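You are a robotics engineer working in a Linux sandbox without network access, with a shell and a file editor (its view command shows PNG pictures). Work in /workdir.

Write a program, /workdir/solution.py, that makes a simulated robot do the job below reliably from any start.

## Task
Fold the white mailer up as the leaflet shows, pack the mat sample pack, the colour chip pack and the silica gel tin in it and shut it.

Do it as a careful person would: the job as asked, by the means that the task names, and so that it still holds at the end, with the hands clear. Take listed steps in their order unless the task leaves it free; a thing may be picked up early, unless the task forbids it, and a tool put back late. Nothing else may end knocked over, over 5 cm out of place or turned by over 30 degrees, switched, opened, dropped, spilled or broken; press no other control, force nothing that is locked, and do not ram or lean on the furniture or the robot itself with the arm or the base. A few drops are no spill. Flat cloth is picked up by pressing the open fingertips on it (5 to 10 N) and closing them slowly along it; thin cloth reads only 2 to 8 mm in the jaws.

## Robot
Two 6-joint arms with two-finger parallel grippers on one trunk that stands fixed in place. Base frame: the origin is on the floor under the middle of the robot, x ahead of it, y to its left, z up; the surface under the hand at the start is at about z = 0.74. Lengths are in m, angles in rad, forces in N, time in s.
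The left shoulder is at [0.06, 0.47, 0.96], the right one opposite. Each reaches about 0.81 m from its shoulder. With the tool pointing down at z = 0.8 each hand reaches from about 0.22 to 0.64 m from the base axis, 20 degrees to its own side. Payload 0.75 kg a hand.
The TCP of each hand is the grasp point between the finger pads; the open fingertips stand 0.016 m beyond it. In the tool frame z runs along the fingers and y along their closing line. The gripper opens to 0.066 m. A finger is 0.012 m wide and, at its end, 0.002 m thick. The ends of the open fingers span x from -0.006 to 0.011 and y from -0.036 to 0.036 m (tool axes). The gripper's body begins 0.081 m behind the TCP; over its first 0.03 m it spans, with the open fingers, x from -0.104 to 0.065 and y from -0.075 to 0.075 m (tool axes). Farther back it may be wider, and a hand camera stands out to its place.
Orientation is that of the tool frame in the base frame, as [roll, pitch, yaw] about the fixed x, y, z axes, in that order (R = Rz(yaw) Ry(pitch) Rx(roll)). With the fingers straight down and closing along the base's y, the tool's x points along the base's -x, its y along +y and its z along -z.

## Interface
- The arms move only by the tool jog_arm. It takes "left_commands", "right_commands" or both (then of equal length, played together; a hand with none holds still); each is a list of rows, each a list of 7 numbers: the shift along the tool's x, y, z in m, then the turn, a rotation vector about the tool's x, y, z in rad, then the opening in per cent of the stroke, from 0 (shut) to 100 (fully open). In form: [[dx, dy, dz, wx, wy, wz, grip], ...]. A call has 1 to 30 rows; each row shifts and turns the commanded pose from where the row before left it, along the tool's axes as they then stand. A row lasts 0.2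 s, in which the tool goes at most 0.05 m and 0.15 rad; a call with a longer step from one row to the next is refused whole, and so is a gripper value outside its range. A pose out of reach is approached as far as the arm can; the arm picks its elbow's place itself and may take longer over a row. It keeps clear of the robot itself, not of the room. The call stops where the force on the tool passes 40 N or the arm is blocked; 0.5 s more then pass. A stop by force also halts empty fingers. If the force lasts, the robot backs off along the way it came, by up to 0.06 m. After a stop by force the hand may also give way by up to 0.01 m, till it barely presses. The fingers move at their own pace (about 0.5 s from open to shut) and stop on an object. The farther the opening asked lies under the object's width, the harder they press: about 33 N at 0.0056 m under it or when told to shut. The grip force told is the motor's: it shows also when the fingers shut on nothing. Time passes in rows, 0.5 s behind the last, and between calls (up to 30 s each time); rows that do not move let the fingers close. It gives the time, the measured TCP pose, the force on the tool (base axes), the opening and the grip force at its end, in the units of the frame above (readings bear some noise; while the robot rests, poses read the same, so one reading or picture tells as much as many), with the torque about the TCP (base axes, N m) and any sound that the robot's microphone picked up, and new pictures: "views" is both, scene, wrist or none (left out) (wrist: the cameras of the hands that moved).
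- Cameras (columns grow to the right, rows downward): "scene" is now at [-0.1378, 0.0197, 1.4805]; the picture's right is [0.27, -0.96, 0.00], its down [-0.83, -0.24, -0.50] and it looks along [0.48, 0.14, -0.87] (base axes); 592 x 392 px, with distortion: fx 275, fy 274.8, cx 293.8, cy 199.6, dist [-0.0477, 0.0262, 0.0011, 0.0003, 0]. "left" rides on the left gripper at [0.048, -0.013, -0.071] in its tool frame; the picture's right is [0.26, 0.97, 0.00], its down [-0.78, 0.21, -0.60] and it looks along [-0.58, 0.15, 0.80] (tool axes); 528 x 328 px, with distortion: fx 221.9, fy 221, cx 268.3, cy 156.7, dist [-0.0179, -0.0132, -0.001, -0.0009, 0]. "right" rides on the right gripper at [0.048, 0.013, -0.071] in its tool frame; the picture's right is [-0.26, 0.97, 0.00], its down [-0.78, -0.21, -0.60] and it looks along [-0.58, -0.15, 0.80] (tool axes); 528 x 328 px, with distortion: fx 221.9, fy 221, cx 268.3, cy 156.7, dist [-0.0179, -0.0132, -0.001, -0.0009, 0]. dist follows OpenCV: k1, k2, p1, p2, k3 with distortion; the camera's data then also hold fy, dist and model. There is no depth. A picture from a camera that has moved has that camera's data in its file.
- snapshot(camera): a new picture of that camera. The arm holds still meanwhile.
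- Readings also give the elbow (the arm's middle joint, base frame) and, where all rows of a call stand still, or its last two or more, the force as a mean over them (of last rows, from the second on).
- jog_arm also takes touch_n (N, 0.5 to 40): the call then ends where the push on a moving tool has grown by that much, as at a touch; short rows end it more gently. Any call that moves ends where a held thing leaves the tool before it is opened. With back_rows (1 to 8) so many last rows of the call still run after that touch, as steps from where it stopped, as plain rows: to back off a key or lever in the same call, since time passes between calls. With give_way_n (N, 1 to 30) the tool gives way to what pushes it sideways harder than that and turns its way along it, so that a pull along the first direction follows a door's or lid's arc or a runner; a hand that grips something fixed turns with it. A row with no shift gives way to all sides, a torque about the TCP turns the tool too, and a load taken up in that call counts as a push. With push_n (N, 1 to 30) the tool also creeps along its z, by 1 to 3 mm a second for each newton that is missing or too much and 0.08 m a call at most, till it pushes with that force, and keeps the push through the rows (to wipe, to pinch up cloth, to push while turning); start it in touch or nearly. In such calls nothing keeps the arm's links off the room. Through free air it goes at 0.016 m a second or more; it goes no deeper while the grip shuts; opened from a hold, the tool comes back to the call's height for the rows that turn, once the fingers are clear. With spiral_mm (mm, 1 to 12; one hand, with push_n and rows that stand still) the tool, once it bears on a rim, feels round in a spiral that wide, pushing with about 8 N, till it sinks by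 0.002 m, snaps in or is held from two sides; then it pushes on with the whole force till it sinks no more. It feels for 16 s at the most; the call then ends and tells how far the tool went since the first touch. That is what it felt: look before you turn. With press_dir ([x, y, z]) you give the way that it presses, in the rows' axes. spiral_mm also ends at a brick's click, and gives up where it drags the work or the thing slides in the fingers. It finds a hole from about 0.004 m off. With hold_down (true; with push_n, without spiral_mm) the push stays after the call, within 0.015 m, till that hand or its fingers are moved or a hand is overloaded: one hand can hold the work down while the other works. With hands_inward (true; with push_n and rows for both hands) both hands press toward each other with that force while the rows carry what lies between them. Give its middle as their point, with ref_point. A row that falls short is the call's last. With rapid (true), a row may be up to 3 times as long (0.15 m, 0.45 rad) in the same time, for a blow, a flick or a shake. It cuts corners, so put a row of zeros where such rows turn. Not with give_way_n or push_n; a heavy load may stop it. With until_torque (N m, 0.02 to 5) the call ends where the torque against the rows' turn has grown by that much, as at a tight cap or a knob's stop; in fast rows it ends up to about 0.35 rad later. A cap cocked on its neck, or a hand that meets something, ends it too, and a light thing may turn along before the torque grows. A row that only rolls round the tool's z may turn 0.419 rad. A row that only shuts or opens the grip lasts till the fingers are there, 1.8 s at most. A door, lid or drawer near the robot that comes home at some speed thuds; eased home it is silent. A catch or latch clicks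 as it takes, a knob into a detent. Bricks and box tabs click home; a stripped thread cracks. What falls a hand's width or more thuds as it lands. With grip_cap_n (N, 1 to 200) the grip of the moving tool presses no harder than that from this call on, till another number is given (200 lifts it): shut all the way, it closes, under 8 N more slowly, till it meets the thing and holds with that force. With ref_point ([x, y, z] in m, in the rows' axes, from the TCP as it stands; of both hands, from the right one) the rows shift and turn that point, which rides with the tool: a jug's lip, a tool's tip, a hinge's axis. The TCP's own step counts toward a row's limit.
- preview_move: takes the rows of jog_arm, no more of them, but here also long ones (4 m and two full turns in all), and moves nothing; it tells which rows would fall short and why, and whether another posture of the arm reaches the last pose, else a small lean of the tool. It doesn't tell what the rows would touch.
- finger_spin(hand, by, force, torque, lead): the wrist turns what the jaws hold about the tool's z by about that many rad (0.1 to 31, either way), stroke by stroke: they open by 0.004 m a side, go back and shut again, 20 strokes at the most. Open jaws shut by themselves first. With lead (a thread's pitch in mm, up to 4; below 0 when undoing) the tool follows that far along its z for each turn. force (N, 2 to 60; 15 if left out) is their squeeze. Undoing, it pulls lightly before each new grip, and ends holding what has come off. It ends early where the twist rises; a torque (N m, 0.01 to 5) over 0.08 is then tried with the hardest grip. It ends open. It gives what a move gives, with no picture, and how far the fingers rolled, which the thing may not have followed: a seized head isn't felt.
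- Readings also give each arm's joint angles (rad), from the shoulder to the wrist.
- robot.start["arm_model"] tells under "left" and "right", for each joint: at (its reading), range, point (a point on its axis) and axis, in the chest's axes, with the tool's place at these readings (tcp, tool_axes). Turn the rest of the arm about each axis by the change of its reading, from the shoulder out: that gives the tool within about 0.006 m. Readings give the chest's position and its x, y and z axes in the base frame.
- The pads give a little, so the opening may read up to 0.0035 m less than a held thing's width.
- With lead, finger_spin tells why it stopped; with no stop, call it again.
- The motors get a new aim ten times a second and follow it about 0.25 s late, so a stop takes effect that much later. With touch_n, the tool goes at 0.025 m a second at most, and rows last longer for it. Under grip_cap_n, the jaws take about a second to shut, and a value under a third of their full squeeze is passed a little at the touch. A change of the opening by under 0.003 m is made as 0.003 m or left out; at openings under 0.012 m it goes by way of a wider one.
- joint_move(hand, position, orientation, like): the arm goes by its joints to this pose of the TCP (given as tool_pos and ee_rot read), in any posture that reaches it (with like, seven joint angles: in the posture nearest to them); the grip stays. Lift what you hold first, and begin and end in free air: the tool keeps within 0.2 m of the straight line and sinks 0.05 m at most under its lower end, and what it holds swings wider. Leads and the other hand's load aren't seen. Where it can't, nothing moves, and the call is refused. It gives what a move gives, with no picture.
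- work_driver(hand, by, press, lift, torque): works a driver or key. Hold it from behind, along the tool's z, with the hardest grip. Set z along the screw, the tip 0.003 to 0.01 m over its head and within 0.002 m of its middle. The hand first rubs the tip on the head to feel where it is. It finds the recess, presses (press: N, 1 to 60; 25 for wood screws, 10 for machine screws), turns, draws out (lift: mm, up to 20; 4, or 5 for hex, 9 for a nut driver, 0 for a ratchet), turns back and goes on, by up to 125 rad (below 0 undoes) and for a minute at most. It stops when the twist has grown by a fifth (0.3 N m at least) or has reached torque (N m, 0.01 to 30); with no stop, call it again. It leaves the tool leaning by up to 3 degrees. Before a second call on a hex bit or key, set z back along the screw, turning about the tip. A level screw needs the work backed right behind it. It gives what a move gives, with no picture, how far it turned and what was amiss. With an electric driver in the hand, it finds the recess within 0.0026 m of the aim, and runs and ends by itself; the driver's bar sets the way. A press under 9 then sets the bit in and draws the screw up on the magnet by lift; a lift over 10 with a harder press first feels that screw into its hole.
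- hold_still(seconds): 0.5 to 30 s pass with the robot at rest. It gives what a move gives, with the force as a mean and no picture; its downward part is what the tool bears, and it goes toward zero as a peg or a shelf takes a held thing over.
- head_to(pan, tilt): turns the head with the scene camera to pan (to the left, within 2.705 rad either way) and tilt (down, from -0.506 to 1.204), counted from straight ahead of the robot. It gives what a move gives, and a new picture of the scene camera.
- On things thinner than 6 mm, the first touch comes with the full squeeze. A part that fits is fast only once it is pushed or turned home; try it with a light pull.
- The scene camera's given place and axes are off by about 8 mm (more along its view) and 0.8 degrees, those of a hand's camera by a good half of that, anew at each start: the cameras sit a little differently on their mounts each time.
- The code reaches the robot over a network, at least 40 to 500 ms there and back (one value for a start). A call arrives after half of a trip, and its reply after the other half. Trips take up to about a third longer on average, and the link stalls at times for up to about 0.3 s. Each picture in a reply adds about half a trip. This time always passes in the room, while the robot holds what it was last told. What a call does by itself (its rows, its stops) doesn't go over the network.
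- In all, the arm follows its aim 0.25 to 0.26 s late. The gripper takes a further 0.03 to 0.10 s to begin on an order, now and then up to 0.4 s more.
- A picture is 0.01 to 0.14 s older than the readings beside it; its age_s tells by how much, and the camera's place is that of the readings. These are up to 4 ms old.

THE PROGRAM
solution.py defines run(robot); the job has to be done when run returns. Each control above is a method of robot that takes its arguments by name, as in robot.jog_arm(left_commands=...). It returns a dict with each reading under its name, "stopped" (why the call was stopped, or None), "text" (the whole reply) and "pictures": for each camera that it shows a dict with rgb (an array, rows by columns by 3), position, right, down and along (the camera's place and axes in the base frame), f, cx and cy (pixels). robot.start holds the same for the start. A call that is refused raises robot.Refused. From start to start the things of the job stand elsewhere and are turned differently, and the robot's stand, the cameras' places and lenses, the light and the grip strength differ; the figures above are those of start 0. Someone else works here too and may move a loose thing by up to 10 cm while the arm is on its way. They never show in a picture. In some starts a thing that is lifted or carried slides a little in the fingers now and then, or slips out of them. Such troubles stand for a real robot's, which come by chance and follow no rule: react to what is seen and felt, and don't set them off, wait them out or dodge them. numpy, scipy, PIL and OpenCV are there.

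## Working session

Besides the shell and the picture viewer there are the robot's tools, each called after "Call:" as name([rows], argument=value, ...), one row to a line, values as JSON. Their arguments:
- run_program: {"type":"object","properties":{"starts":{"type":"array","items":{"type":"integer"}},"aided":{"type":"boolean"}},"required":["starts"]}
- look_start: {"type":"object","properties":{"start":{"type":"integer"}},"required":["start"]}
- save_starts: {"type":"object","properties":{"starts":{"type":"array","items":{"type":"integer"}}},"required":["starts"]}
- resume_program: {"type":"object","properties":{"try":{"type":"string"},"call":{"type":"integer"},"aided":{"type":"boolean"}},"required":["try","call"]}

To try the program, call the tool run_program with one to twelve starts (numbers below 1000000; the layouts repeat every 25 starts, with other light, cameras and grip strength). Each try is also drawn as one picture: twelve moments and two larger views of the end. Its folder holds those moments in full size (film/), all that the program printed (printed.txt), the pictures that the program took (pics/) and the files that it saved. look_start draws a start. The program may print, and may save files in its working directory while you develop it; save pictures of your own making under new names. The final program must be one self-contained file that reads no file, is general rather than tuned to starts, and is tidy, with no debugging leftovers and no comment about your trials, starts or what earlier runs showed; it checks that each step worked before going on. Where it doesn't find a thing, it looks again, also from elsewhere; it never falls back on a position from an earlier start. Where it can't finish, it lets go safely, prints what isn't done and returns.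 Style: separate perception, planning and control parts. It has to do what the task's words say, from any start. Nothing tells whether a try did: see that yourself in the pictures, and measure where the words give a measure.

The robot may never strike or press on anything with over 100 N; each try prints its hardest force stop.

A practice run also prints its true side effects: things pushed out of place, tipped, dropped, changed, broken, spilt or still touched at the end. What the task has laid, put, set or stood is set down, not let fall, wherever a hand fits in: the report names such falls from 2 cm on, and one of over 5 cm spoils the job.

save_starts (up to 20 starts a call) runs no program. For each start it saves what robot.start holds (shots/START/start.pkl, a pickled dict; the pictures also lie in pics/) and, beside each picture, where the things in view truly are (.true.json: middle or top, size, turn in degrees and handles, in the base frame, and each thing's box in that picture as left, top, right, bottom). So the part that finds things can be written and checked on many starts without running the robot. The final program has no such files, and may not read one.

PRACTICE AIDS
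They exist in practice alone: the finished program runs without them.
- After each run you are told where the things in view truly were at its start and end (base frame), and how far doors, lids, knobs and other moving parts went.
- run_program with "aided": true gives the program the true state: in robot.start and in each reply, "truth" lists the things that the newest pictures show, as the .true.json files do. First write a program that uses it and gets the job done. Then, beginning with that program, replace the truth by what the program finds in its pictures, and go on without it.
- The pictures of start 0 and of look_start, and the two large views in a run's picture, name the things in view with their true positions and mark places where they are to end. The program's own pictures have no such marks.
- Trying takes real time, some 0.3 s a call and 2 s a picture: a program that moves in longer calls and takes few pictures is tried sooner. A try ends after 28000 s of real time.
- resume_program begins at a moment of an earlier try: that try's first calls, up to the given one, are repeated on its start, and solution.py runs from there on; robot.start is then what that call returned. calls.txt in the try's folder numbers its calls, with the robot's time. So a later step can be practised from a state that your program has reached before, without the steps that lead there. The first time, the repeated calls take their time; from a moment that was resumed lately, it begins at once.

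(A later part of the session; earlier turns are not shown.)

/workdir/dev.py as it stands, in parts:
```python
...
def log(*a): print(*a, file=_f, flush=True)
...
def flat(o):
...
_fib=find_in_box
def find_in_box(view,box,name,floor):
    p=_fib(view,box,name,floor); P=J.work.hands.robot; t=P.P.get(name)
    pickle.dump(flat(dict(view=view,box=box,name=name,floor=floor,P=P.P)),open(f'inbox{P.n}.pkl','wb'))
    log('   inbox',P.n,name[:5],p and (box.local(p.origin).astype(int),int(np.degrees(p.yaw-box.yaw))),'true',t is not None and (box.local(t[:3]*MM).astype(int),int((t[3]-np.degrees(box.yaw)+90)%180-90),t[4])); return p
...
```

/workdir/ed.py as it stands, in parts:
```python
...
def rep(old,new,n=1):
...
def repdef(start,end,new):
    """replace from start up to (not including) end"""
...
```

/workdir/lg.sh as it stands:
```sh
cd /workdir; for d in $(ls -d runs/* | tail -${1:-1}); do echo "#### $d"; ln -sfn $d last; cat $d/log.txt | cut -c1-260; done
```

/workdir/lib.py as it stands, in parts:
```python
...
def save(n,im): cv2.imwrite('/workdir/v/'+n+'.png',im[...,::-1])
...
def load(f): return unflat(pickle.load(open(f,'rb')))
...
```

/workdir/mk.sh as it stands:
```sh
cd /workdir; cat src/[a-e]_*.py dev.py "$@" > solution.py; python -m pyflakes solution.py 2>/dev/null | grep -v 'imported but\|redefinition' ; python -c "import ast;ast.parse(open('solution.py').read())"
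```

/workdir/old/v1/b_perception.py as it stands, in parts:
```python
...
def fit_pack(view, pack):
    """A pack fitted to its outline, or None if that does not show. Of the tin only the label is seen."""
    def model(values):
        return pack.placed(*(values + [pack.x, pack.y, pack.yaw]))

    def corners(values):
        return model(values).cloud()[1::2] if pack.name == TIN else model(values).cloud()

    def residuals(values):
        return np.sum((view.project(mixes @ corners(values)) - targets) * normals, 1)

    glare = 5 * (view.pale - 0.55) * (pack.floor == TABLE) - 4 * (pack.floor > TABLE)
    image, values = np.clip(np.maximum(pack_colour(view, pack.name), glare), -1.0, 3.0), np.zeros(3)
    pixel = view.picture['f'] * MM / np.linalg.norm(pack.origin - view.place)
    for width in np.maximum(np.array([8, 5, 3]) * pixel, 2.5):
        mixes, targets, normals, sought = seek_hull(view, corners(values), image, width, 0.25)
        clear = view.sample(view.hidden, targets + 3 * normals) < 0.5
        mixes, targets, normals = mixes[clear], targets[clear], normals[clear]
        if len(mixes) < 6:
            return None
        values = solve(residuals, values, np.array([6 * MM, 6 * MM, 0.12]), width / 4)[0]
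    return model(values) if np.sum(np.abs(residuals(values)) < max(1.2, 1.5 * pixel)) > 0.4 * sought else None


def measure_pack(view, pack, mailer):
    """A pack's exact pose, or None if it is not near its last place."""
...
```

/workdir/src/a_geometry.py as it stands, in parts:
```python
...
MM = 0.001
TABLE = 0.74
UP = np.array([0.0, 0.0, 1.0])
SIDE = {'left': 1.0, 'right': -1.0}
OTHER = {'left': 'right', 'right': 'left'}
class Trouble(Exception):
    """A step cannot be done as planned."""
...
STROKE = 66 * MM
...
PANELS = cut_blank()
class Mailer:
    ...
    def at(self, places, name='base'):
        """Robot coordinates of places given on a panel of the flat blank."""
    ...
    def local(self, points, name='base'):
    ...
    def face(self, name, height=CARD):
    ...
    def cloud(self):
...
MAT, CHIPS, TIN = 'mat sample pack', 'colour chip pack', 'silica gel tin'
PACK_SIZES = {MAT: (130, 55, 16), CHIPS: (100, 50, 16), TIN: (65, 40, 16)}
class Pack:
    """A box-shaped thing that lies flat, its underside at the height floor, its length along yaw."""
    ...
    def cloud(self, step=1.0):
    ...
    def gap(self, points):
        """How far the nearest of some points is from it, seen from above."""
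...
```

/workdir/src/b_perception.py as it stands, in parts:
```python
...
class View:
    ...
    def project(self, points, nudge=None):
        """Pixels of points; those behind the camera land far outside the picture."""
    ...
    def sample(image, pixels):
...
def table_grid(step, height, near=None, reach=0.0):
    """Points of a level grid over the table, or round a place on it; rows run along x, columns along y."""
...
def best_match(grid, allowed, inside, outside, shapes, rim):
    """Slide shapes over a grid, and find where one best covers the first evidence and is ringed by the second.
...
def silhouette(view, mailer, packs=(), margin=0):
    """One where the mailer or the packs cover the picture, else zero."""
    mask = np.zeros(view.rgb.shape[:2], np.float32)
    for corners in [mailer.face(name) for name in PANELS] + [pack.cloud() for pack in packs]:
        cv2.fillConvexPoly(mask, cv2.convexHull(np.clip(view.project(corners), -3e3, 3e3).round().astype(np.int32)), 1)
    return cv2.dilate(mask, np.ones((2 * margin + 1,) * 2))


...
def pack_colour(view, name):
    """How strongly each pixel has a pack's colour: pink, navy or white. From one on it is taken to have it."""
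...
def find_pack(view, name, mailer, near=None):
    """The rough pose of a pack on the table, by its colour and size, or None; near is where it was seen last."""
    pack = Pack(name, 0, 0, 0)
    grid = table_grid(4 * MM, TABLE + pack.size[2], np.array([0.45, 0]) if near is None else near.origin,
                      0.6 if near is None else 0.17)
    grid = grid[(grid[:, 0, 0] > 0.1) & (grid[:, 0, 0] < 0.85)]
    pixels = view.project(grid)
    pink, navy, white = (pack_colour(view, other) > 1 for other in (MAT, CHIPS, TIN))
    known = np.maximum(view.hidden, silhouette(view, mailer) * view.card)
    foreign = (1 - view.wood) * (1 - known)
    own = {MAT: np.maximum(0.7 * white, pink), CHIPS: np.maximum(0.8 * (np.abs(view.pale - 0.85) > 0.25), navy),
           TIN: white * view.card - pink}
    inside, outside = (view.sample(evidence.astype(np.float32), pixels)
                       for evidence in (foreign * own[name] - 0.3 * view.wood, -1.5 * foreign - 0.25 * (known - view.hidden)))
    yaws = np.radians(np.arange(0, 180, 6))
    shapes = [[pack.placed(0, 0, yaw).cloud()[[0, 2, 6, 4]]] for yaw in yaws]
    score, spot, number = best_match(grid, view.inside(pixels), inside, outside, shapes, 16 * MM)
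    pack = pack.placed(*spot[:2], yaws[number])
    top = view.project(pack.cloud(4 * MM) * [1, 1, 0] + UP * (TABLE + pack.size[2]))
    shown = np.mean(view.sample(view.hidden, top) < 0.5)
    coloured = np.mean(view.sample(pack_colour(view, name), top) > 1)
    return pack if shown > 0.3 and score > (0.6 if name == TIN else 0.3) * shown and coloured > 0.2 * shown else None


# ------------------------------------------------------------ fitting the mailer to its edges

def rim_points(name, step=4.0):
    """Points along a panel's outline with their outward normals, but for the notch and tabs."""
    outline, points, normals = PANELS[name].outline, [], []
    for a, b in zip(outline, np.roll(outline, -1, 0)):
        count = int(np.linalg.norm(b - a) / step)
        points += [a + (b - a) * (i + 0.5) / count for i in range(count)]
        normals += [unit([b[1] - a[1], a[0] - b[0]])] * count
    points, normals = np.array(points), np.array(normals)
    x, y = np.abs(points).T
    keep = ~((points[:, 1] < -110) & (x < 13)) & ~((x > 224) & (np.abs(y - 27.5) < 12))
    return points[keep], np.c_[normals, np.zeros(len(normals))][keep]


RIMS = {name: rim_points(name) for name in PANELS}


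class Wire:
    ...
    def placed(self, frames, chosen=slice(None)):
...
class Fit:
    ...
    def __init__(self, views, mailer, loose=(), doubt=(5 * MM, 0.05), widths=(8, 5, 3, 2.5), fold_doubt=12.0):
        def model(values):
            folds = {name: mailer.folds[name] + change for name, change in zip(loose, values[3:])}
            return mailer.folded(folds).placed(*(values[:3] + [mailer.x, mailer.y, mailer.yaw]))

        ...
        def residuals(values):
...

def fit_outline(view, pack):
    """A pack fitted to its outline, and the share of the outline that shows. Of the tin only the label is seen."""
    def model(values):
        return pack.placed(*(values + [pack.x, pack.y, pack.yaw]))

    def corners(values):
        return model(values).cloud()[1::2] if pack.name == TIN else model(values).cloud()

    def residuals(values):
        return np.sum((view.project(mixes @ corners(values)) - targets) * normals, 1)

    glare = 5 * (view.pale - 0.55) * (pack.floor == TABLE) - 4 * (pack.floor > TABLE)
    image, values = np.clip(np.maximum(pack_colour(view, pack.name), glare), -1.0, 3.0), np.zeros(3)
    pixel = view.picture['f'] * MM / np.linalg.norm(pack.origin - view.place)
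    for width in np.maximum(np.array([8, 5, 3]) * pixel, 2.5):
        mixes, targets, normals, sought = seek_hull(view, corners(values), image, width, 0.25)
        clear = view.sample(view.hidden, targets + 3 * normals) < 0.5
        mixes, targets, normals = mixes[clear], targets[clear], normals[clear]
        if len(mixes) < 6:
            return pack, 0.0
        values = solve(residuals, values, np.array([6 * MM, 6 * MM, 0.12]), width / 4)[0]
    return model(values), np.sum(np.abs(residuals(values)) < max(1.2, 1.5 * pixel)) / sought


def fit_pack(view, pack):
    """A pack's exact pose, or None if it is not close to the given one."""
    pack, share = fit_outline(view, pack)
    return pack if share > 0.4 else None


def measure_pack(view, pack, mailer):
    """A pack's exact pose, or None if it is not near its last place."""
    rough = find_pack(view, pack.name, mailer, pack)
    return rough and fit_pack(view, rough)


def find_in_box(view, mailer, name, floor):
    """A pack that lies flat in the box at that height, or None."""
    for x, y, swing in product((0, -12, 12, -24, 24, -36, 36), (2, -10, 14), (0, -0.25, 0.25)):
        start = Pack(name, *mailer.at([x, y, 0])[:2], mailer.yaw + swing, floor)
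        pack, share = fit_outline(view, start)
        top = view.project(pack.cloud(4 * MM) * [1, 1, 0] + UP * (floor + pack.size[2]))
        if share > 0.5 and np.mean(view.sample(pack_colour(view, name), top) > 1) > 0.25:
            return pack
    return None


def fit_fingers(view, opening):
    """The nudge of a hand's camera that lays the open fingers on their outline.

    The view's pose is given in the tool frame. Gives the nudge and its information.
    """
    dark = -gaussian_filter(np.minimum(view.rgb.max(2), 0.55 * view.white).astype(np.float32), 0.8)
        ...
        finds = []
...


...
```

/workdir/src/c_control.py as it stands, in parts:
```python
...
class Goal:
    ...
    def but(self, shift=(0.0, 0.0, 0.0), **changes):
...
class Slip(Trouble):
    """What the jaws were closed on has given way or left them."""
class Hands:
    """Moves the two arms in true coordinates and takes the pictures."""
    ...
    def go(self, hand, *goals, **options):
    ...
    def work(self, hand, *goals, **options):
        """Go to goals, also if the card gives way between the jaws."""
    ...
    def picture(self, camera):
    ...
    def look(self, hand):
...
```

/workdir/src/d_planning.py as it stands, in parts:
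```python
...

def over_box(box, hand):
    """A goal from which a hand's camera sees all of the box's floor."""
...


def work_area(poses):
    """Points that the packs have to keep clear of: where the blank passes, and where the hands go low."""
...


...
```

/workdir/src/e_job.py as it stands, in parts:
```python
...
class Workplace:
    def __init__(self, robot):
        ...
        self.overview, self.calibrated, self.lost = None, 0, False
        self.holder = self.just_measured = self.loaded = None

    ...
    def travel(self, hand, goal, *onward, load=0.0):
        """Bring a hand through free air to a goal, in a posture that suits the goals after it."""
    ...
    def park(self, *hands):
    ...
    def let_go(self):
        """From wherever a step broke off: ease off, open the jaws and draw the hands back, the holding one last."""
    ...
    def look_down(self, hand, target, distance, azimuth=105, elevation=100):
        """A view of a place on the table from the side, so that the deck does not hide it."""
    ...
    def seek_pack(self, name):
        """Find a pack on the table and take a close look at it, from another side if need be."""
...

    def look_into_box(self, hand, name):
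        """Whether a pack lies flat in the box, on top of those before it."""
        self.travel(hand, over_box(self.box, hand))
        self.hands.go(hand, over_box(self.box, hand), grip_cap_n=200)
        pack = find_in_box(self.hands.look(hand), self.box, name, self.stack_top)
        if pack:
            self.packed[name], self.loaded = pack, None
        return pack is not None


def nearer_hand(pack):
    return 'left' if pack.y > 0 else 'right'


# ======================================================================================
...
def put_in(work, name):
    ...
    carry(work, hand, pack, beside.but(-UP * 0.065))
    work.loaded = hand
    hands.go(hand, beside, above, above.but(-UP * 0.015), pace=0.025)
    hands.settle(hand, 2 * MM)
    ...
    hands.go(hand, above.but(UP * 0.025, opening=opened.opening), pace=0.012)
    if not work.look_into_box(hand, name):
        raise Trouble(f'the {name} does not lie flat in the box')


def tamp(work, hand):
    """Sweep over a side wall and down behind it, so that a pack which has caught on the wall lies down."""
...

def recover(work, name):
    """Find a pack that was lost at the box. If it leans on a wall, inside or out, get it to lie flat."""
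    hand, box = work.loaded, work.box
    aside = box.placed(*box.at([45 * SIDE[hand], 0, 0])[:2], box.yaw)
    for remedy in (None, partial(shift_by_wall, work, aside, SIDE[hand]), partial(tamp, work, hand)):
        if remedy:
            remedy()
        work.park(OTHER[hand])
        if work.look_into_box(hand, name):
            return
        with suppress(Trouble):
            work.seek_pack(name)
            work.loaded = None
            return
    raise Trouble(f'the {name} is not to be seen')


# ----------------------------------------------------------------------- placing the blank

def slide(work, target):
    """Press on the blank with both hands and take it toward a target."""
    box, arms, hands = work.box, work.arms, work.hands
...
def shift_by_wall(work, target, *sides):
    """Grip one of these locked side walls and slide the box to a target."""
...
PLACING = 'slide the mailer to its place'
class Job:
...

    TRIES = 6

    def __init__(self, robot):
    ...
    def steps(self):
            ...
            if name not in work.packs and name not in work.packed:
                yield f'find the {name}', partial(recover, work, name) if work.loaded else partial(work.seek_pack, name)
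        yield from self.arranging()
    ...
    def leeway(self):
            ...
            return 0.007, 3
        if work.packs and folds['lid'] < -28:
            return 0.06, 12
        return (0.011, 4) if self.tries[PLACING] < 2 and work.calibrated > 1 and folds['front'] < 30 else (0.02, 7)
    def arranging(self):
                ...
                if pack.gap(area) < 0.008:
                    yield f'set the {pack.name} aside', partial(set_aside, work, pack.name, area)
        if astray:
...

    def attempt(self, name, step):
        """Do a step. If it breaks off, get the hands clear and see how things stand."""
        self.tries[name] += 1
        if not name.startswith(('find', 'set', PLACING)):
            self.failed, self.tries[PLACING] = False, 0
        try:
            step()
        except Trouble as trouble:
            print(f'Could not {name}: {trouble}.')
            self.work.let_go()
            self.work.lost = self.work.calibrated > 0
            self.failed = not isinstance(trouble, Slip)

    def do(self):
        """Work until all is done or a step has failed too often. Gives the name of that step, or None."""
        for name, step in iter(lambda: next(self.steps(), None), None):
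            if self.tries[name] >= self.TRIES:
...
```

```bash
cd /workdir; sh lg.sh 1
```

```text
#### runs/090_start5
607 bend lid back 49s:  [419,2,-88,t0] B=89 F=89 lid=-36 w+=6 | d(2,-2,-0) i+:93 577/996
   inbox 659 mat s None true (array([ 3,  4, 11]), 2, np.float64(0.0))
   TROUBLE 659 the mat sample pack does not lie flat in the box put_in:1945 l e[0 -2 -1] F[0 0 0] o66.0 gNone r e[-1 0 2] F[3 -2 -1] o66.0 gNone [421,2,-87,t0] B=89 F=89 lid=-34 w+=6
634 pack mat sample pack 21s: true[426  -3 751  94   0]
663 find mailer again 7s:  [421,2,-87,t0] B=89 F=89 lid=-34 w+=6 | d(3,-2,-1) i+:93 409/713
   inbox 674 mat s None true (array([ 3,  2, 11]), 1, np.float64(0.0))
   TROUBLE 710 the right hand does not reach all the way recover:1970 look_into_box:1816 travel:1609 l e[1 1 1] F[1 3 0] o65.5 g0.0 r e[-1 1 1] F[2 -1 0] o66.0 g0.0 [419,48,-88,t0] B=89 F=89 lid=-34 w+=6
670 find mat sample pack 33s: true[424  41 751  94   0]
714 find mailer again 7s:  [419,48,-88,t0] B=89 F=89 lid=-34 w+=6 | d(1,-3,-0) i+:93 i-:93 546/959
   TROUBLE 723 the right hand does not reach all the way recover:1970 look_into_box:1816 travel:1609 l e[1 1 0] F[2 3 1] o65.5 g0.0 r e[1 -1 -1] F[1 -1 0] o66.0 g0.2 [419,48,-88,t0] B=89 F=89 lid=-34 w+=6
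722 find mat sample pack 3s: true[424  41 751  94   0]
727 find mailer again 7s:  [419,48,-88,t0] B=89 F=89 lid=-34 w+=6 | d(1,-3,-0) i+:93 i-:93 519/949
   TROUBLE 736 the right hand does not reach all the way recover:1970 look_into_box:1816 travel:1609 l e[0 1 1] F[2 3 0] o65.5 g0.0 r e[-1 1 1] F[1 0 1] o66.0 g0.0 [419,48,-88,t0] B=89 F=89 lid=-34 w+=6
735 find mat sample pack 3s: true[424  41 751  94   0]
740 find mailer again 6s:  [419,48,-88,t0] B=89 F=89 lid=-34 w+=6 | d(2,-3,-0) i+:93 i-:93 558/960
stop before find the mat sample pack 748
calls 748 time 136 cpu 32
```

```bash
cd /workdir; cat > t.py <<'P'
from lib import *
ims=[]
for f in sorted(glob.glob('runs/090_start5/inbox*.pkl')):
    d=load(f); v=d['view']; b=d['box']; t=d['P'][d['name']]
    p=Pack(d['name'],*b.at([0,2,0])[:2],b.yaw,d['floor']); q,sh=fit_outline(v,p); print(sh,b.local(q.origin),v.white)
    im=v.rgb.copy()
    for u in v.project(q.cloud()): cv2.circle(im,tuple(u.astype(int)),2,(0,255,0),-1)
    c=np.clip(pack_colour(v,d['name']),-1,3); ims.append(np.hstack([im,np.repeat(((c+1)*63).astype(np.uint8)[...,None],3,2)]))
    top=v.project(q.cloud(4*MM)*[1,1,0]+UP*(d['floor']+.016)); print(np.mean(v.sample(pack_colour(v,d['name']),top)>1))
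save('a',np.vstack(ims))
P
python t.py
```

```text
0.2801724137931034 [8.6 4.7 3. ] 254.74814
0.38823529411764707
0.27896995708154504 [8.5 2.4 3. ] 254.51186
0.3862745098039216
```

View /workdir/v/a.png

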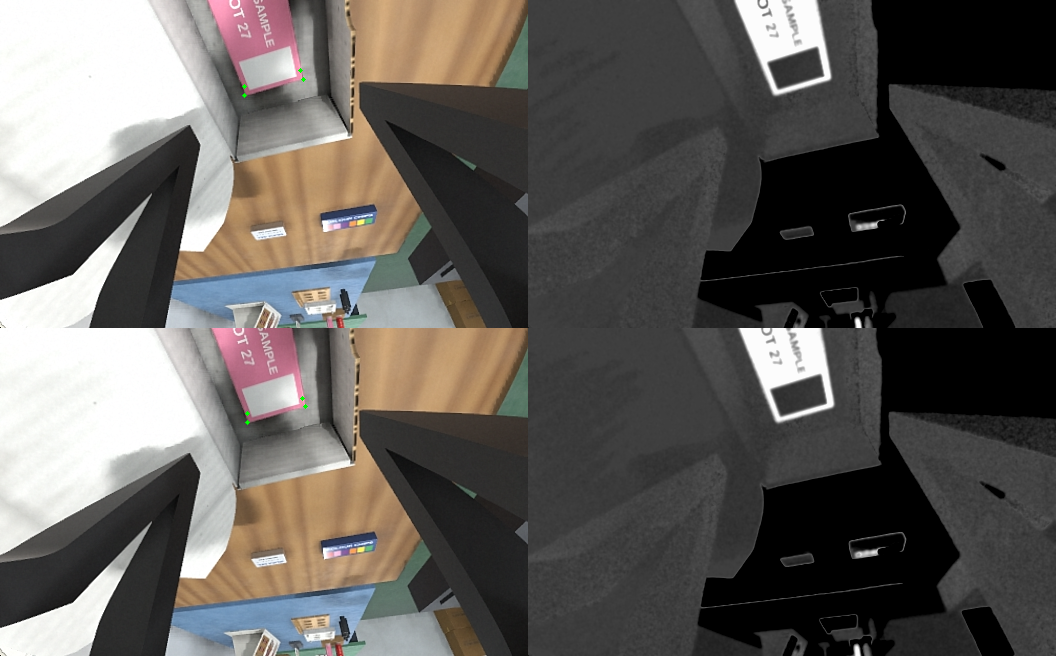

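```bash
cd /workdir; cat > t.py <<'P'
from ed import *
repdef('def over_box(box, hand):','def work_area(poses):','')
rep('''        self.travel(hand, over_box(self.box, hand))
        self.hands.go(hand, over_box(self.box, hand), grip_cap_n=200)
        pack = find_in_box(self.hands.look(hand), self.box, name, self.stack_top)
''','''        view = self.look_down(hand, self.box.at([10 * SIDE[hand], 0, 30]), 0.21, 84, 98)
        pack = view and find_in_box(view, self.box, name, self.stack_top)
''')
P
python t.py; cat > exp.py <<'P'
RESUME=[('090_start5',634)]; STOP='upright'
P
sh mk.sh exp.py
```

```text
(no output)
```

Call:
resume_program(try="090_start5", call=634, aided=true)

```text
start 5: the program ran to its end; ended at 1637 s after 140 calls; force stops 0; side effects: none; picture: runs/091_start5/film.png
truly, at the start (base frame, m): white mailer middle [0.268, 0.029, 0.741], turned -99.0 degrees; mat sample pack middle [0.519, -0.276, 0.748], turned 151.0 degrees; white mailer inside top [0.272, 0.029, 0.743], turned -99.0 degrees; colour chip pack middle [0.528, 0.235, 0.748], turned 35.0 degrees; silica gel tin middle [0.358, 0.313, 0.748], turned -143.0 degrees; white mailer right back ear middle [0.33, -0.1, 0.741], turned to 0.0 degrees (shut 90.0, open 0.0); white mailer back wall middle [0.35, 0.016, 0.741], turned to -0.0 degrees (shut 90.0, open 0.0); white mailer right lid wing middle [0.413, -0.104, 0.741], turned to 0.0 degrees (shut 90.0, open 0.0); white mailer lid middle [0.43, 0.004, 0.741], turned to -0.0 degrees (shut 90.0, open 0.0); white mailer right outer wall middle [0.248, -0.098, 0.741], turned to -0.0 degrees (shut 90.0, open 0.0); white mailer left back ear middle [0.367, 0.133, 0.741], turned to 0.0 degrees (shut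 90.0, open 0.0); white mailer left inner wall middle [0.298, 0.223, 0.741], turned to 0.0 degrees (shut 90.0, open 0.0); white mailer left wall top middle [0.293, 0.19, 0.741], turned to 0.0 degrees (shut 90.0, open 0.0); white mailer right wall top middle [0.242, -0.132, 0.741], turned to 0.0 degrees (shut 90.0, open 0.0); white mailer left outer wall middle [0.288, 0.157, 0.741], turned to -0.0 degrees (shut 90.0, open 0.0); white mailer left lid wing middle [0.447, 0.112, 0.741], turned to 0.0 degrees (shut 90.0, open 0.0)
truly, at the end (base frame, m): white mailer middle [0.414, 0.001, 0.741], turned -88.0 degrees; mat sample pack middle [0.42, -0.006, 0.751], turned 93.0 degrees; white mailer inside top [0.418, 0.001, 0.743], turned -88.0 degrees; colour chip pack middle [0.418, 0.009, 0.767], turned -88.0 degrees; silica gel tin middle [0.417, 0.011, 0.783], turned 92.0 degrees; white mailer left wall top middle [0.412, 0.096, 0.803], turned to 79.8 degrees (shut 90.0, open 0.0); white mailer left inner wall middle [0.412, 0.093, 0.774], turned to 99.4 degrees (shut 90.0, open 0.0); white mailer lid middle [0.497, 0.004, 0.844], turned to -34.0 degrees (shut 90.0, open 0.0); white mailer left outer wall middle [0.412, 0.1, 0.772], turned to 89.6 degrees (shut 90.0, open 0.0); white mailer front wall middle [0.361, 0.0, 0.772], turned to 89.2 degrees (shut 90.0, open 0.0); white mailer left lid wing middle [0.494, 0.113, 0.844], turned to 0.1 degrees (shut 90.0, open 0.0); white mailer back wall middle [0.467, 0.003, 0.772], turned to 89.1 degrees (shut 90.0, open 0.0); white mailer tuck flap middle [0.541, 0.005, 0.908], turned to -0.0 degrees (shut 90.0, open 0.0); white mailer right wall top middle [0.417, -0.094, 0.803], turned to 81.2 degrees (shut 90.0,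 open 0.0); white mailer right inner wall middle [0.417, -0.09, 0.774], turned to 98.1 degrees (shut 90.0, open 0.0); white mailer right front ear middle [0.387, -0.095, 0.771], turned to 89.5 degrees (shut 90.0, open 0.0)
truly, parts that move: white mailer right back ear turns from 90 (shut) to 0 (open) degrees: 0 at the start, 0 to 89.5 on the way, 89.5 at the end; white mailer back wall turns from 90 (shut) to 0 (open) degrees: -0 at the start, -0 to 89.2 on the way, 89.1 at the end; white mailer right lid wing turns from 90 (shut) to 0 (open) degrees: 0 at the start, 0 to 6 on the way, 6 at the end; white mailer lid turns from 90 (shut) to 0 (open) degrees: -0 at the start, -61.5 to 0.6 on the way, -34 at the end; white mailer right outer wall turns from 90 (shut) to 0 (open) degrees: -0 at the start, -0 to 89.6 on the way, 89.6 at the end; white mailer left back ear turns from 90 (shut) to 0 (open) degrees: 0 at the start, 0 to 90 on the way, 89.5 at the end; white mailer left inner wall turns from 90 (shut) to 0 (open) degrees: 0 at the start, 0 to 101 on the way, 99.4 at the end; white mailer left wall top turns from 90 (shut) to 0 (open) degrees: 0 at the start, 0 to 81.9 on the way, 79.8 at the end
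Could not pack the mat sample pack: the mat sample pack does not lie flat in the box.
```

```bash
cd /workdir; sh lg.sh 1; cat > inbox.py <<'P'
from lib import *
ims=[]
for f in sorted(glob.glob(f'runs/{sys.argv[1]}/inbox*.pkl'))[:int(sys.argv[2]) if len(sys.argv)>2 else 4]:
    d=load(f); v=d['view']; b=d['box']; t=time.time()
    q=find_in_box(v,b,d['name'],d['floor']); t=time.time()-t; p=q or Pack(d['name'],*b.at([0,2,0])[:2],b.yaw,d['floor']); p,sh=fit_outline(v,p)
    im=v.rgb.copy()
    for u in v.project(p.cloud()): cv2.circle(im,tuple(u.astype(int)),2,(0,255,0) if q else (255,0,0),-1)
    c=np.clip(pack_colour(v,d['name']),-1,3); ims.append(np.hstack([im,np.repeat(((c+1)*63).astype(np.uint8)[...,None],3,2)]))
    top=v.project(p.cloud(4*MM)*[1,1,0]+UP*(d['floor']+.016)); print(f,d['name'],round(sh,2),b.local(p.origin),round(np.mean(v.sample(pack_colour(v,d['name']),top)>1),2),round(t,1))
save('a',np.vstack(ims))
P
python inbox.py $(ls runs | tail -1) 3
```

```text
#### runs/091_start5
   inbox 658 mat s None true (array([ 3,  3, 11]), 2, np.float64(0.0))
   TROUBLE 658 the mat sample pack does not lie flat in the box put_in:1938 l e[0 -1 0] F[0 0 1] o66.0 gNone r e[0 1 1] F[2 -1 0] o66.0 gNone [420,2,-88,t0] B=89 F=89 lid=-34 w+=6
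634 pack mat sample pack 18s: true[425  -3 751  94   0]
661 find mailer again 3s:  [420,2,-88,t0] B=89 F=89 lid=-34 w+=6 | d(2,-1,-0) i+:93 312/513
   inbox 667 mat s None true (array([ 4,  2, 11]), 2, np.float64(0.0))
   inbox 706 mat s (array([38,  5,  3]), 1) true (array([ 4,  2, 11]), 2, np.float64(0.0))
665 find mat sample pack 35s: true[423  42 751  94   0]
   MOVED 712 mat sa [423.  42. 752.  94.   0.] -> [421.  -4. 752.  93.   1.]
706 slide mailer to its place 23s:  [414,1,-88,t0] B=89 F=89 lid=-34 w+=6 | d(2,-2,-0) i+:93 i-:93 533/968
   inbox 750 colou (array([-10,   2,  19]), 0) true (array([-10,   2,  27]), 0, np.float64(0.0))
726 pack colour chip pack 17s: true[418   9 767 -88   0]
   inbox 774 silic (array([-9,  1, 35]), 0) true (array([-12,   1,  43]), 0, np.float64(0.0))
750 pack silica gel tin 14s: true[417  11 783  92   0]
stop before set the lid upright 774
calls 774 time 110 cpu 21
runs/091_start5/inbox658.pkl mat sample pack 0.37 [0.5 4.5 3. ] 0.66 1.7
runs/091_start5/inbox667.pkl mat sample pack 0.36 [0.5 3.2 3. ] 0.65 1.6
runs/091_start5/inbox706.pkl mat sample pack 0.51 [38.9  5.4  3. ] 0.59 1.5
```

View /workdir/v/a.png

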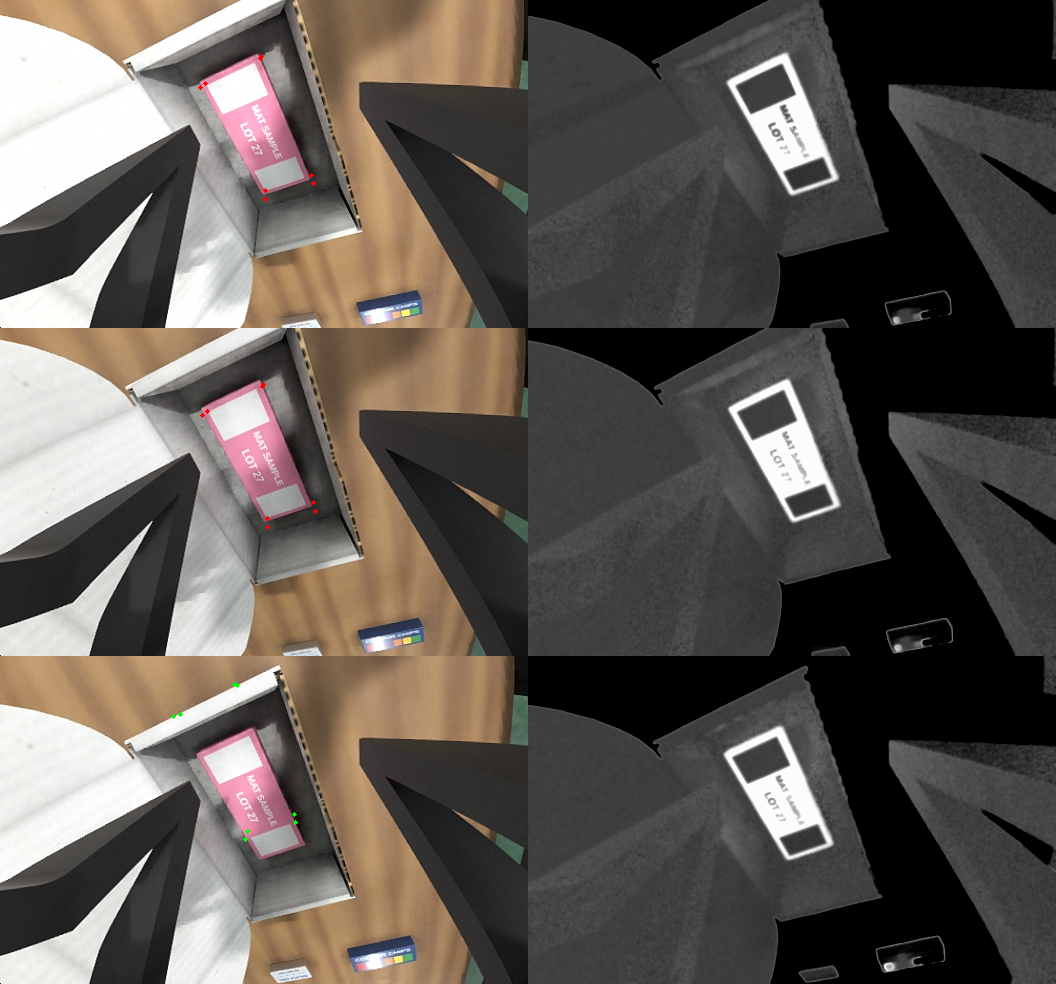

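```bash
cd /workdir; cat > t.py <<'P'
from lib import *
ims=[]
for n in (750,774):
    d=load(f'runs/091_start5/inbox{n}.pkl'); v=d['view']
    row=[v.rgb]+[np.repeat(((np.clip(pack_colour(v,k),-1,3)+1)*63).astype(np.uint8)[...,None],3,2) for k in (CHIPS,TIN)]
    ims.append(np.hstack([r[:270,140:420] for r in row]))
save('a',cv2.resize(np.vstack(ims),None,fx=1.5,fy=1.5))
P
python t.py
```

```text
(no output)
```

View /workdir/v/a.png

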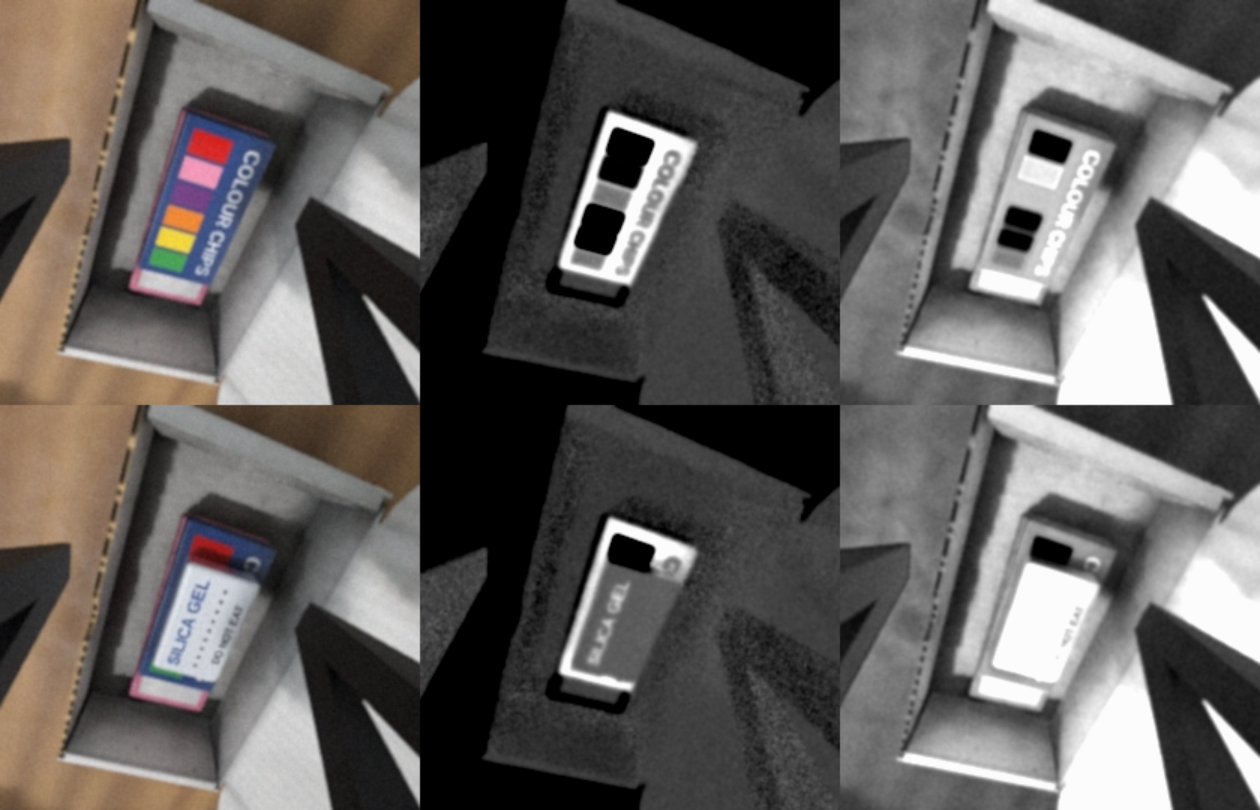

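```bash
cd /workdir; cat > t.py <<'P'
from ed import *
repdef('def fit_outline(view, pack):','    def model(values):','''def fit_pack(view, pack):
    """A pack fitted to its outline, or None if that does not show. Of the tin only the label is seen."""
''')
rep('''            return pack, 0.0
''','''            return None
''')
repdef('    return model(values), np.sum(np.abs(residuals','def measure_pack','''    return model(values) if np.sum(np.abs(residuals(values)) < max(1.2, 1.5 * pixel)) > 0.4 * sought else None


''')
rep('''    glare = 5 * (view.pale - 0.55) * (pack.floor == TABLE) - 4 * (pack.floor > TABLE)
''','''    glare = 5 * (view.pale - 0.55)
''')
repdef('def find_in_box(view, mailer, name, floor):','def fit_fingers','')
rep('''    return pack if shown > 0.3 and score > (0.6 if name == TIN else 0.3) * shown and coloured > 0.2 * shown else None
''','''    return pack if shown > 0.3 and score > (0.6 if name == TIN else 0.3) * shown and coloured > 0.2 * shown else None


def find_in_box(view, mailer, name, floor, under):
    """The pose of a pack that lies in the box at that height, or None.

    The tin is as pale as the box, so it is known by what it hides of the packs under it.
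    """
    pack, own = Pack(name, 0, 0, 0, floor), (pack_colour(view, name) > 1).astype(np.float32)
    if name == TIN:
        vivid = np.ptp(view.colours, 2) > 0.04 + 0.22 * view.colours.max(2)
        own = silhouette(view, None, under) * (1 - 2 * vivid) * 0.6
    grid = table_grid(2 * MM, floor + pack.size[2], mailer.origin, 0.13)
    evidence, places = view.sample(own, view.project(grid)), np.abs(mailer.local(grid))
    allowed = np.all(places[..., :2] < [92, 54] - pack.size[:2] / 2 / MM, -1)
    yaws = mailer.yaw + np.radians(np.arange(0, 180, 6))
    shapes = [[pack.placed(0, 0, yaw).cloud()[[0, 2, 6, 4]]] for yaw in yaws]
    score, spot, number = best_match(grid, allowed, evidence, -0.5 * evidence * (name != TIN), shapes, 10 * MM)
    return pack.placed(*spot[:2], yaws[number]) if score > 0.24 else None
''')
rep('''    """One where the mailer or the packs cover the picture, else zero."""''','''    """One where the mailer (if any) or the packs cover the picture, else zero."""''')
rep("[mailer.face(name) for name in PANELS] + [pack.cloud() for pack in packs]","[mailer.face(name) for name in PANELS if mailer] + [pack.cloud() for pack in packs]")
repdef('    def look_into_box(self, hand, name):','def nearer_hand','''    def look_into_box(self, hand, name):
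        """The pose of a pack in the box, on top of those before it, or None."""
        self.park(OTHER[hand])
        view = self.look_down(hand, self.box.at([10 * SIDE[hand], 0, 30]), 0.21, 84, 98)
        return view and find_in_box(view, self.box, name, self.stack_top, self.packed.values())

    def check_packed(self, hand, name):
        pack = self.look_into_box(hand, name)
        if pack is None:
            raise Trouble(f'the {name} is not to be seen in the box')
        self.packed[name], self.loading = pack, None


''')
rep("self.holder = self.just_measured = self.loaded = None","self.holder = self.just_measured = self.loading = None")
rep("    work.loaded = hand\n","    work.loading = hand\n")
rep("if work.loaded else","if work.loading else")
rep('''    if not work.look_into_box(hand, name):
        raise Trouble(f'the {name} does not lie flat in the box')
''','''    work.check_packed(hand, name)
''')
repdef('def recover(work, name):','# ----------------------------------------------------------------------- placing','''def recover(work, name):
    """Find a pack that was lost at the box. If it leans on the wall, inside or out, get it to lie flat."""
    hand, box = work.loading, work.box

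    def on_table():
        with suppress(Trouble):
            work.seek_pack(name)
            work.loading = None
        return name in work.packs

    if on_table():
        return
    if not work.look_into_box(hand, name) and abs(box.y) < 0.025:
        shift_by_wall(work, box.placed(*box.at([45 * SIDE[hand], 0, 0])[:2], box.yaw), SIDE[hand])
        if on_table():
            return
    tamp(work, hand)
    work.check_packed(hand, name)


''')
rep('''def find_in_box(view,box,name,floor):
    p=_fib(view,box,name,floor); P=J.work.hands.robot; t=P.P.get(name)
    pickle.dump(flat(dict(view=view,box=box,name=name,floor=floor,P=P.P))''','''def find_in_box(view,box,name,floor,under):
    p=_fib(view,box,name,floor,under); P=J.work.hands.robot; t=P.P.get(name)
    pickle.dump(flat(dict(view=view,box=box,name=name,floor=floor,P=P.P,under=list(under)))''')
P
python t.py; cat > t.py <<'P'
from lib import *
import lib
_b=best_match
def bm(*a):
    r=_b(*a); print('   score',round(r[0],2),end=' '); return r
lib.best_match=bm
under=[]
for n,nm in ((658,MAT),(667,MAT),(706,MAT),(706,CHIPS),(750,CHIPS),(750,TIN),(774,TIN)):
    d=load(f'runs/091_start5/inbox{n}.pkl'); b=d['box']; fl=TABLE+.003+.016*list(PACK_SIZES).index(nm)
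    u=[Pack(k,*d['P'][k][:2]/1000+[.002,-.002],np.radians(d['P'][k][3]),d['P'][k][2]/1000-.008) for k in (MAT,CHIPS)]
    p=find_in_box(d['view'],b,nm,fl,u); print(n,nm,p and (b.local(p.origin),np.degrees(p.yaw-b.yaw)),b.local(d['P'][nm][:3]/1000))
P
python t.py
```

```text
   score 0.66 658 mat sample pack (array([6.1, 3.8, 3. ]), np.float64(0.0)) [ 3.3  3.6 11. ]
   score 0.68 667 mat sample pack (array([8.1, 3.7, 3. ]), np.float64(0.0)) [ 4.3  2.5 11. ]
   score 0.68 706 mat sample pack (array([8.1, 3.8, 3. ]), np.float64(0.0)) [ 4.2  3.  11. ]
   score 0.0 706 colour chip pack None [-327.2  -75.3    8. ]
   score 0.63 750 colour chip pack (array([-7.9,  2.2, 19. ]), np.float64(0.0)) [-10.1   2.2  27. ]
   score 0.08 750 silica gel tin None [-371.1   84.7    8. ]
   score 0.57 774 silica gel tin (array([-9.9,  2.3, 35. ]), np.float64(0.0)) [-12.1   1.2  43. ]
```

```bash
cd /workdir; cat > drop.py <<'P'
_go=Hands.go
def go(s,hand,*goals,**o):
    if sys._getframe(1).f_code.co_name=='put_in' and len(goals)==3 and o.get('pace')==0.025:
        name=sys._getframe(1).f_locals['name']
        if DROPS.get(name):
            x=DROPS[name].pop(0); b=J.work.box; g=goals[1].but(b.axes[:,0]*(x-b.local(goals[1].tip)[0])*MM)
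            _go(s,hand,goals[0],g,**o)
            try: _go(s,hand,g.but(opening=STROKE),g.but(opening=STROKE),g.but(opening=STROKE),grip_cap_n=200)
            except Trouble: pass
            s.picture(hand); t=s.robot.P[name]; log('   DROP',name[:5],x,b.local(t[:3]*MM),t[3:]); raise Slip('test')
    return _go(s,hand,*goals,**o)
Hands.go=go
P
cat > exp.py <<'P'
RESUME=[('090_start5',634)]; STOP='upright'; MAXFAIL=5
DROPS={MAT:[118,70],CHIPS:[-112,-72],TIN:[-106,-55]}
P
sh mk.sh drop.py exp.py
```

```text
(no output)
```

Call:
resume_program(try="090_start5", call=634, aided=true)

```text
start 5: the program ran to its end; ended at 2020 s after 402 calls; force stops 0; side effects: colour chip pack was let fall 3 cm into its place; picture: runs/092_start5/film.png
truly, at the start (base frame, m): white mailer middle [0.268, 0.029, 0.741], turned -99.0 degrees; mat sample pack middle [0.519, -0.276, 0.748], turned 151.0 degrees; white mailer inside top [0.272, 0.029, 0.743], turned -99.0 degrees; colour chip pack middle [0.528, 0.235, 0.748], turned 35.0 degrees; silica gel tin middle [0.358, 0.313, 0.748], turned -143.0 degrees; white mailer right back ear middle [0.33, -0.1, 0.741], turned to 0.0 degrees (shut 90.0, open 0.0); white mailer back wall middle [0.35, 0.016, 0.741], turned to -0.0 degrees (shut 90.0, open 0.0); white mailer right lid wing middle [0.413, -0.104, 0.741], turned to 0.0 degrees (shut 90.0, open 0.0); white mailer lid middle [0.43, 0.004, 0.741], turned to -0.0 degrees (shut 90.0, open 0.0); white mailer right outer wall middle [0.248, -0.098, 0.741], turned to -0.0 degrees (shut 90.0, open 0.0); white mailer left back ear middle [0.367, 0.133, 0.741], turned to 0.0 degrees (shut 90.0, open 0.0); white mailer left inner wall middle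 [0.298, 0.223, 0.741], turned to 0.0 degrees (shut 90.0, open 0.0); white mailer left wall top middle [0.293, 0.19, 0.741], turned to 0.0 degrees (shut 90.0, open 0.0); white mailer right wall top middle [0.242, -0.132, 0.741], turned to 0.0 degrees (shut 90.0, open 0.0); white mailer left outer wall middle [0.288, 0.157, 0.741], turned to -0.0 degrees (shut 90.0, open 0.0); white mailer left lid wing middle [0.447, 0.112, 0.741], turned to 0.0 degrees (shut 90.0, open 0.0)
truly, at the end (base frame, m): white mailer middle [0.417, -0.048, 0.741], turned -89.0 degrees; mat sample pack middle [0.42, -0.051, 0.751], turned 92.0 degrees; white mailer inside top [0.421, -0.047, 0.743], turned -89.0 degrees; colour chip pack middle [0.42, -0.009, 0.767], turned -89.0 degrees; silica gel tin middle [0.492, 0.374, 0.748], turned -1.0 degrees; white mailer right wall top middle [0.419, -0.143, 0.803], turned to 81.3 degrees (shut 90.0, open 0.0); white mailer right lid wing middle [0.5, -0.155, 0.846], turned to 6.0 degrees (shut 90.0, open 0.0); white mailer right outer wall middle [0.419, -0.146, 0.772], turned to 89.6 degrees (shut 90.0, open 0.0); white mailer right inner wall middle [0.419, -0.139, 0.774], turned to 97.9 degrees (shut 90.0, open 0.0); white mailer front wall middle [0.364, -0.049, 0.772], turned to 89.2 degrees (shut 90.0, open 0.0); white mailer left wall top middle [0.415, 0.048, 0.803], turned to 81.2 degrees (shut 90.0, open 0.0)
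truly, parts that move: white mailer right back ear turns from 90 (shut) to 0 (open) degrees: 0 at the start, 0 to 90 on the way, 89.5 at the end; white mailer back wall turns from 90 (shut) to 0 (open) degrees: -0 at the start, -0 to 89.3 on the way, 89.1 at the end; white mailer right lid wing turns from 90 (shut) to 0 (open) degrees: 0 at the start, 0 to 6 on the way, 6 at the end; white mailer lid turns from 90 (shut) to 0 (open) degrees: -0 at the start, -36 to -0 on the way, -34 at the end; white mailer right outer wall turns from 90 (shut) to 0 (open) degrees: -0 at the start, -0 to 90.4 on the way, 89.6 at the end; white mailer left back ear turns from 90 (shut) to 0 (open) degrees: 0 at the start, 0 to 89.5 on the way, 89.5 at the end; white mailer left inner wall turns from 90 (shut) to 0 (open) degrees: 0 at the start, 0 to 99.7 on the way, 98.1 at the end; white mailer left wall top turns from 90 (shut) to 0 (open) degrees: 0 at the start, 0 to 81.7 on the way, 81.2 at the end
Could not pack the mat sample pack: test.
Could not pack the mat sample pack: test.
Could not pack the mat sample pack: a move ended early: stopped (right hand): the held thing left the tool; the commanded pose is now the measured one.
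Could not pack the colour chip pack: test.
Could not pack the colour chip pack: test.
Could not pack the silica gel tin: test.
Could not pack the silica gel tin: a move ended early: stopped in row 3 (left hand): the held thing left the tool; the commanded pose is now the measured one.
```

```bash
cd /workdir; sh lg.sh 1 | grep -v 'find mailer'| cut -c1-200
```

```text
#### runs/092_start5
   DROP mat s 118 [122.3   1.7  50. ] [92. 43.]
   TROUBLE 649 test put_in:1934 l e[0 -1 -1] F[1 1 1] o66.0 gNone r e[0 0 0] F[3 -4 1] o66.0 gNone [419,2,-88,t0] B=89 F=89 lid=-36 w+=6
634 pack mat sample pack 10s: true[ 427 -122  790   92   43]
661 find mat sample pack 4s: true[ 427 -122  790   92   43] d(5,11,-3)
   MOVED 669 white  [419.   2. 741. -88.   0.] -> [422.  24. 741. -89.   0.]
   MOVED 672 white  [422.  24. 741. -89.   0.] -> [429.  56. 741. -90.   0.]
666 pack mat sample pack 9s: true[ 425 -178  748   91    0]
676 find mat sample pack 3s: true[ 425 -178  748   91    0] d(2,-3,-1)
   DROP mat s 70 [77.7  8.7 46. ] [90. 38.]
   TROUBLE 697 test put_in:1934 l e[0 -2 0] F[0 0 1] o66.0 gNone r e[-1 1 4] F[3 -4 0] o66.0 gNone [429,57,-90,t0] B=89 F=89 lid=-35 w+=6
681 pack mat sample pack 9s: true[432 -77 786  90  38]
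720 find mat sample pack 5s: true[432 -77 786  90  38] d(4,9,-2)
   MOVED 729 white  [429.  56. 741. -90.   0.] -> [437.  89. 741. -94.   0.]
   ! 740 heard: thud stopped (right hand): the held thing left the tool; the commanded pose is now the measured one
   TROUBLE 740 a move ended early: stopped (right hand): the held thing left the tool; the commanded pose is now the measured one put_in:1927 set_aside:1910 carry:1876 travel:1608 jump:998 l e[0 -2 0]
725 pack mat sample pack 10s: true[ 447 -214  748  126    0]
752 find mat sample pack 4s: true[ 447 -214  748  126    0] d(2,-3,-1)
757 set mat sample pack aside 8s: true[ 430 -368  748 -179    0] d(-1,-3,-1)
772 slide mailer to its place 19s:  [416,1,-89,t0] B=89 F=89 lid=-34 w+=6 | d(1,-1,0) i+:93 i-:93 570/1024
   inbox 815 mat s (array([6, 3, 3]), 0) true (array([ 2,  2, 11]), 1, np.float64(0.0))
793 pack mat sample pack 14s: true[419  -3 751  93   0]
   DROP colou -112 [-121.2    9.6   47. ] [-89.  58.]
   TROUBLE 830 test put_in:1934 l e[-1 -1 -1] F[1 1 0] o66.0 gNone r e[0 0 0] F[0 2 0] o65.5 gNone [416,1,-89,t0] B=89 F=89 lid=-34 w+=6
815 pack colour chip pack 11s: true[424 121 787 -89  58]
   inbox 877 colou None true (array([-122,    8,   47]), 0, np.float64(58.0))
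842 find colour chip pack 43s: true[424 112 748 -89   0] d(2,-3,0)
   DROP colou -72 [-69.2   1.5  55. ] [-89.  37.]
   TROUBLE 919 test put_in:1934 l e[0 -1 0] F[1 1 0] o66.0 gNone r e[0 -1 0] F[0 1 0] o65.8 gNone [417,-47,-89,t0] B=89 F=89 lid=-34 w+=6
906 pack colour chip pack 9s: true[419  19 795 -89  37]
   inbox 961 colou (array([-41,   0,  19]), 114) true (array([-69,   1,  55]), 0, np.float64(37.0))
   inbox 970 colou (array([-39,   2,  19]), 0) true (array([-41,   2,  27]), 0, np.float64(0.0))
931 find colour chip pack 28s: true[420  -9 767 -89   0]
   DROP silic -106 [-156.2  -69.4    8. ] [-5.  0.]
   TROUBLE 985 test put_in:1934 l e[1 -1 -2] F[1 1 0] o66.0 gNone r e[0 -2 -1] F[0 1 1] o65.8 gNone [417,-48,-89,t0] B=89 F=89 lid=-34 w+=6
970 pack silica gel tin 12s: true[346 104 748  -5   0]
997 find silica gel tin 5s: true[346 104 748  -5   0] d(2,-1,-1)
1002 pack silica gel tin 11s: true[488 373 748  -1   0] d(3,-4,-0)
   ! 1029 stopped in row 3 (left hand): the held thing left the tool; the commanded pose is now the measured one
   TROUBLE 1029 a move ended early: stopped in row 3 (left hand): the held thing left the tool; the commanded pose is now the measured o put_in:1928 pick_up:1861 l e[0 0 0] F[-1 -3 1] o0.0 g0.1 r e[0 
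1017 pack silica gel tin 8s: true[492 374 748  -1   0]
END find the mailer again
final [417,-48,-89,t0] B=89 F=89 lid=-34 w+=6 [420. -51. 751.  92.   0.] [420.  -9. 767. -89.   0.] [492. 374. 748.  -1.   0.]
calls 1036 time 292 cpu 54
```

```bash
cd /workdir; cat > t.py <<'P'
from ed import *
rep('''        with suppress(Trouble):
            work.seek_pack(name)
            work.loading = None
        return name in work.packs
''','''        with suppress(Trouble):
            work.seek_pack(name)
            if work.packs[name].gap(work.box.at(PANELS['base'].points)) > 6 * MM:
                work.loading = None
            else:
                del work.packs[name]
        return name in work.packs
''')
rep('''    if not work.look_into_box(hand, name) and abs(box.y) < 0.025:
''','''    if not work.look_into_box(hand, name) and -SIDE[hand] * box.y < 0.06:
''')
rep('''        if work.packs and folds['lid'] < -28:
''','''        if folds['lid'] < -28 and any(abs(pack.y) < 0.3 for pack in work.packs.values()):
''')
repdef('''    def attempt(self, name, step):''','''    def do(self):''','''    def attempt(self, name, step):
        """Do a step. If it breaks off, get the hands clear and see how things stand."""
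        self.tries[name] += 1
        if not name.startswith(('find', 'set aside', PLACING)):
            self.failed, self.tries[PLACING] = False, 0
        try:
            step()
            if name.startswith('find'):
                self.tries[name] = 0
        except Trouble as trouble:
            print(f'Could not {name}: {trouble}.')
            self.work.let_go()
            self.work.lost = self.work.calibrated > 0
            self.failed = not isinstance(trouble, Slip)

''')
rep("yield f'set the {pack.name} aside'","yield f'set aside the {pack.name}'")
rep("    TRIES = 6\n","    TRIES = 8\n")
P
python t.py; cat > exp.py <<'P'
MAXFAIL=4
P
sh mk.sh exp.py
```

```text
(no output)
```

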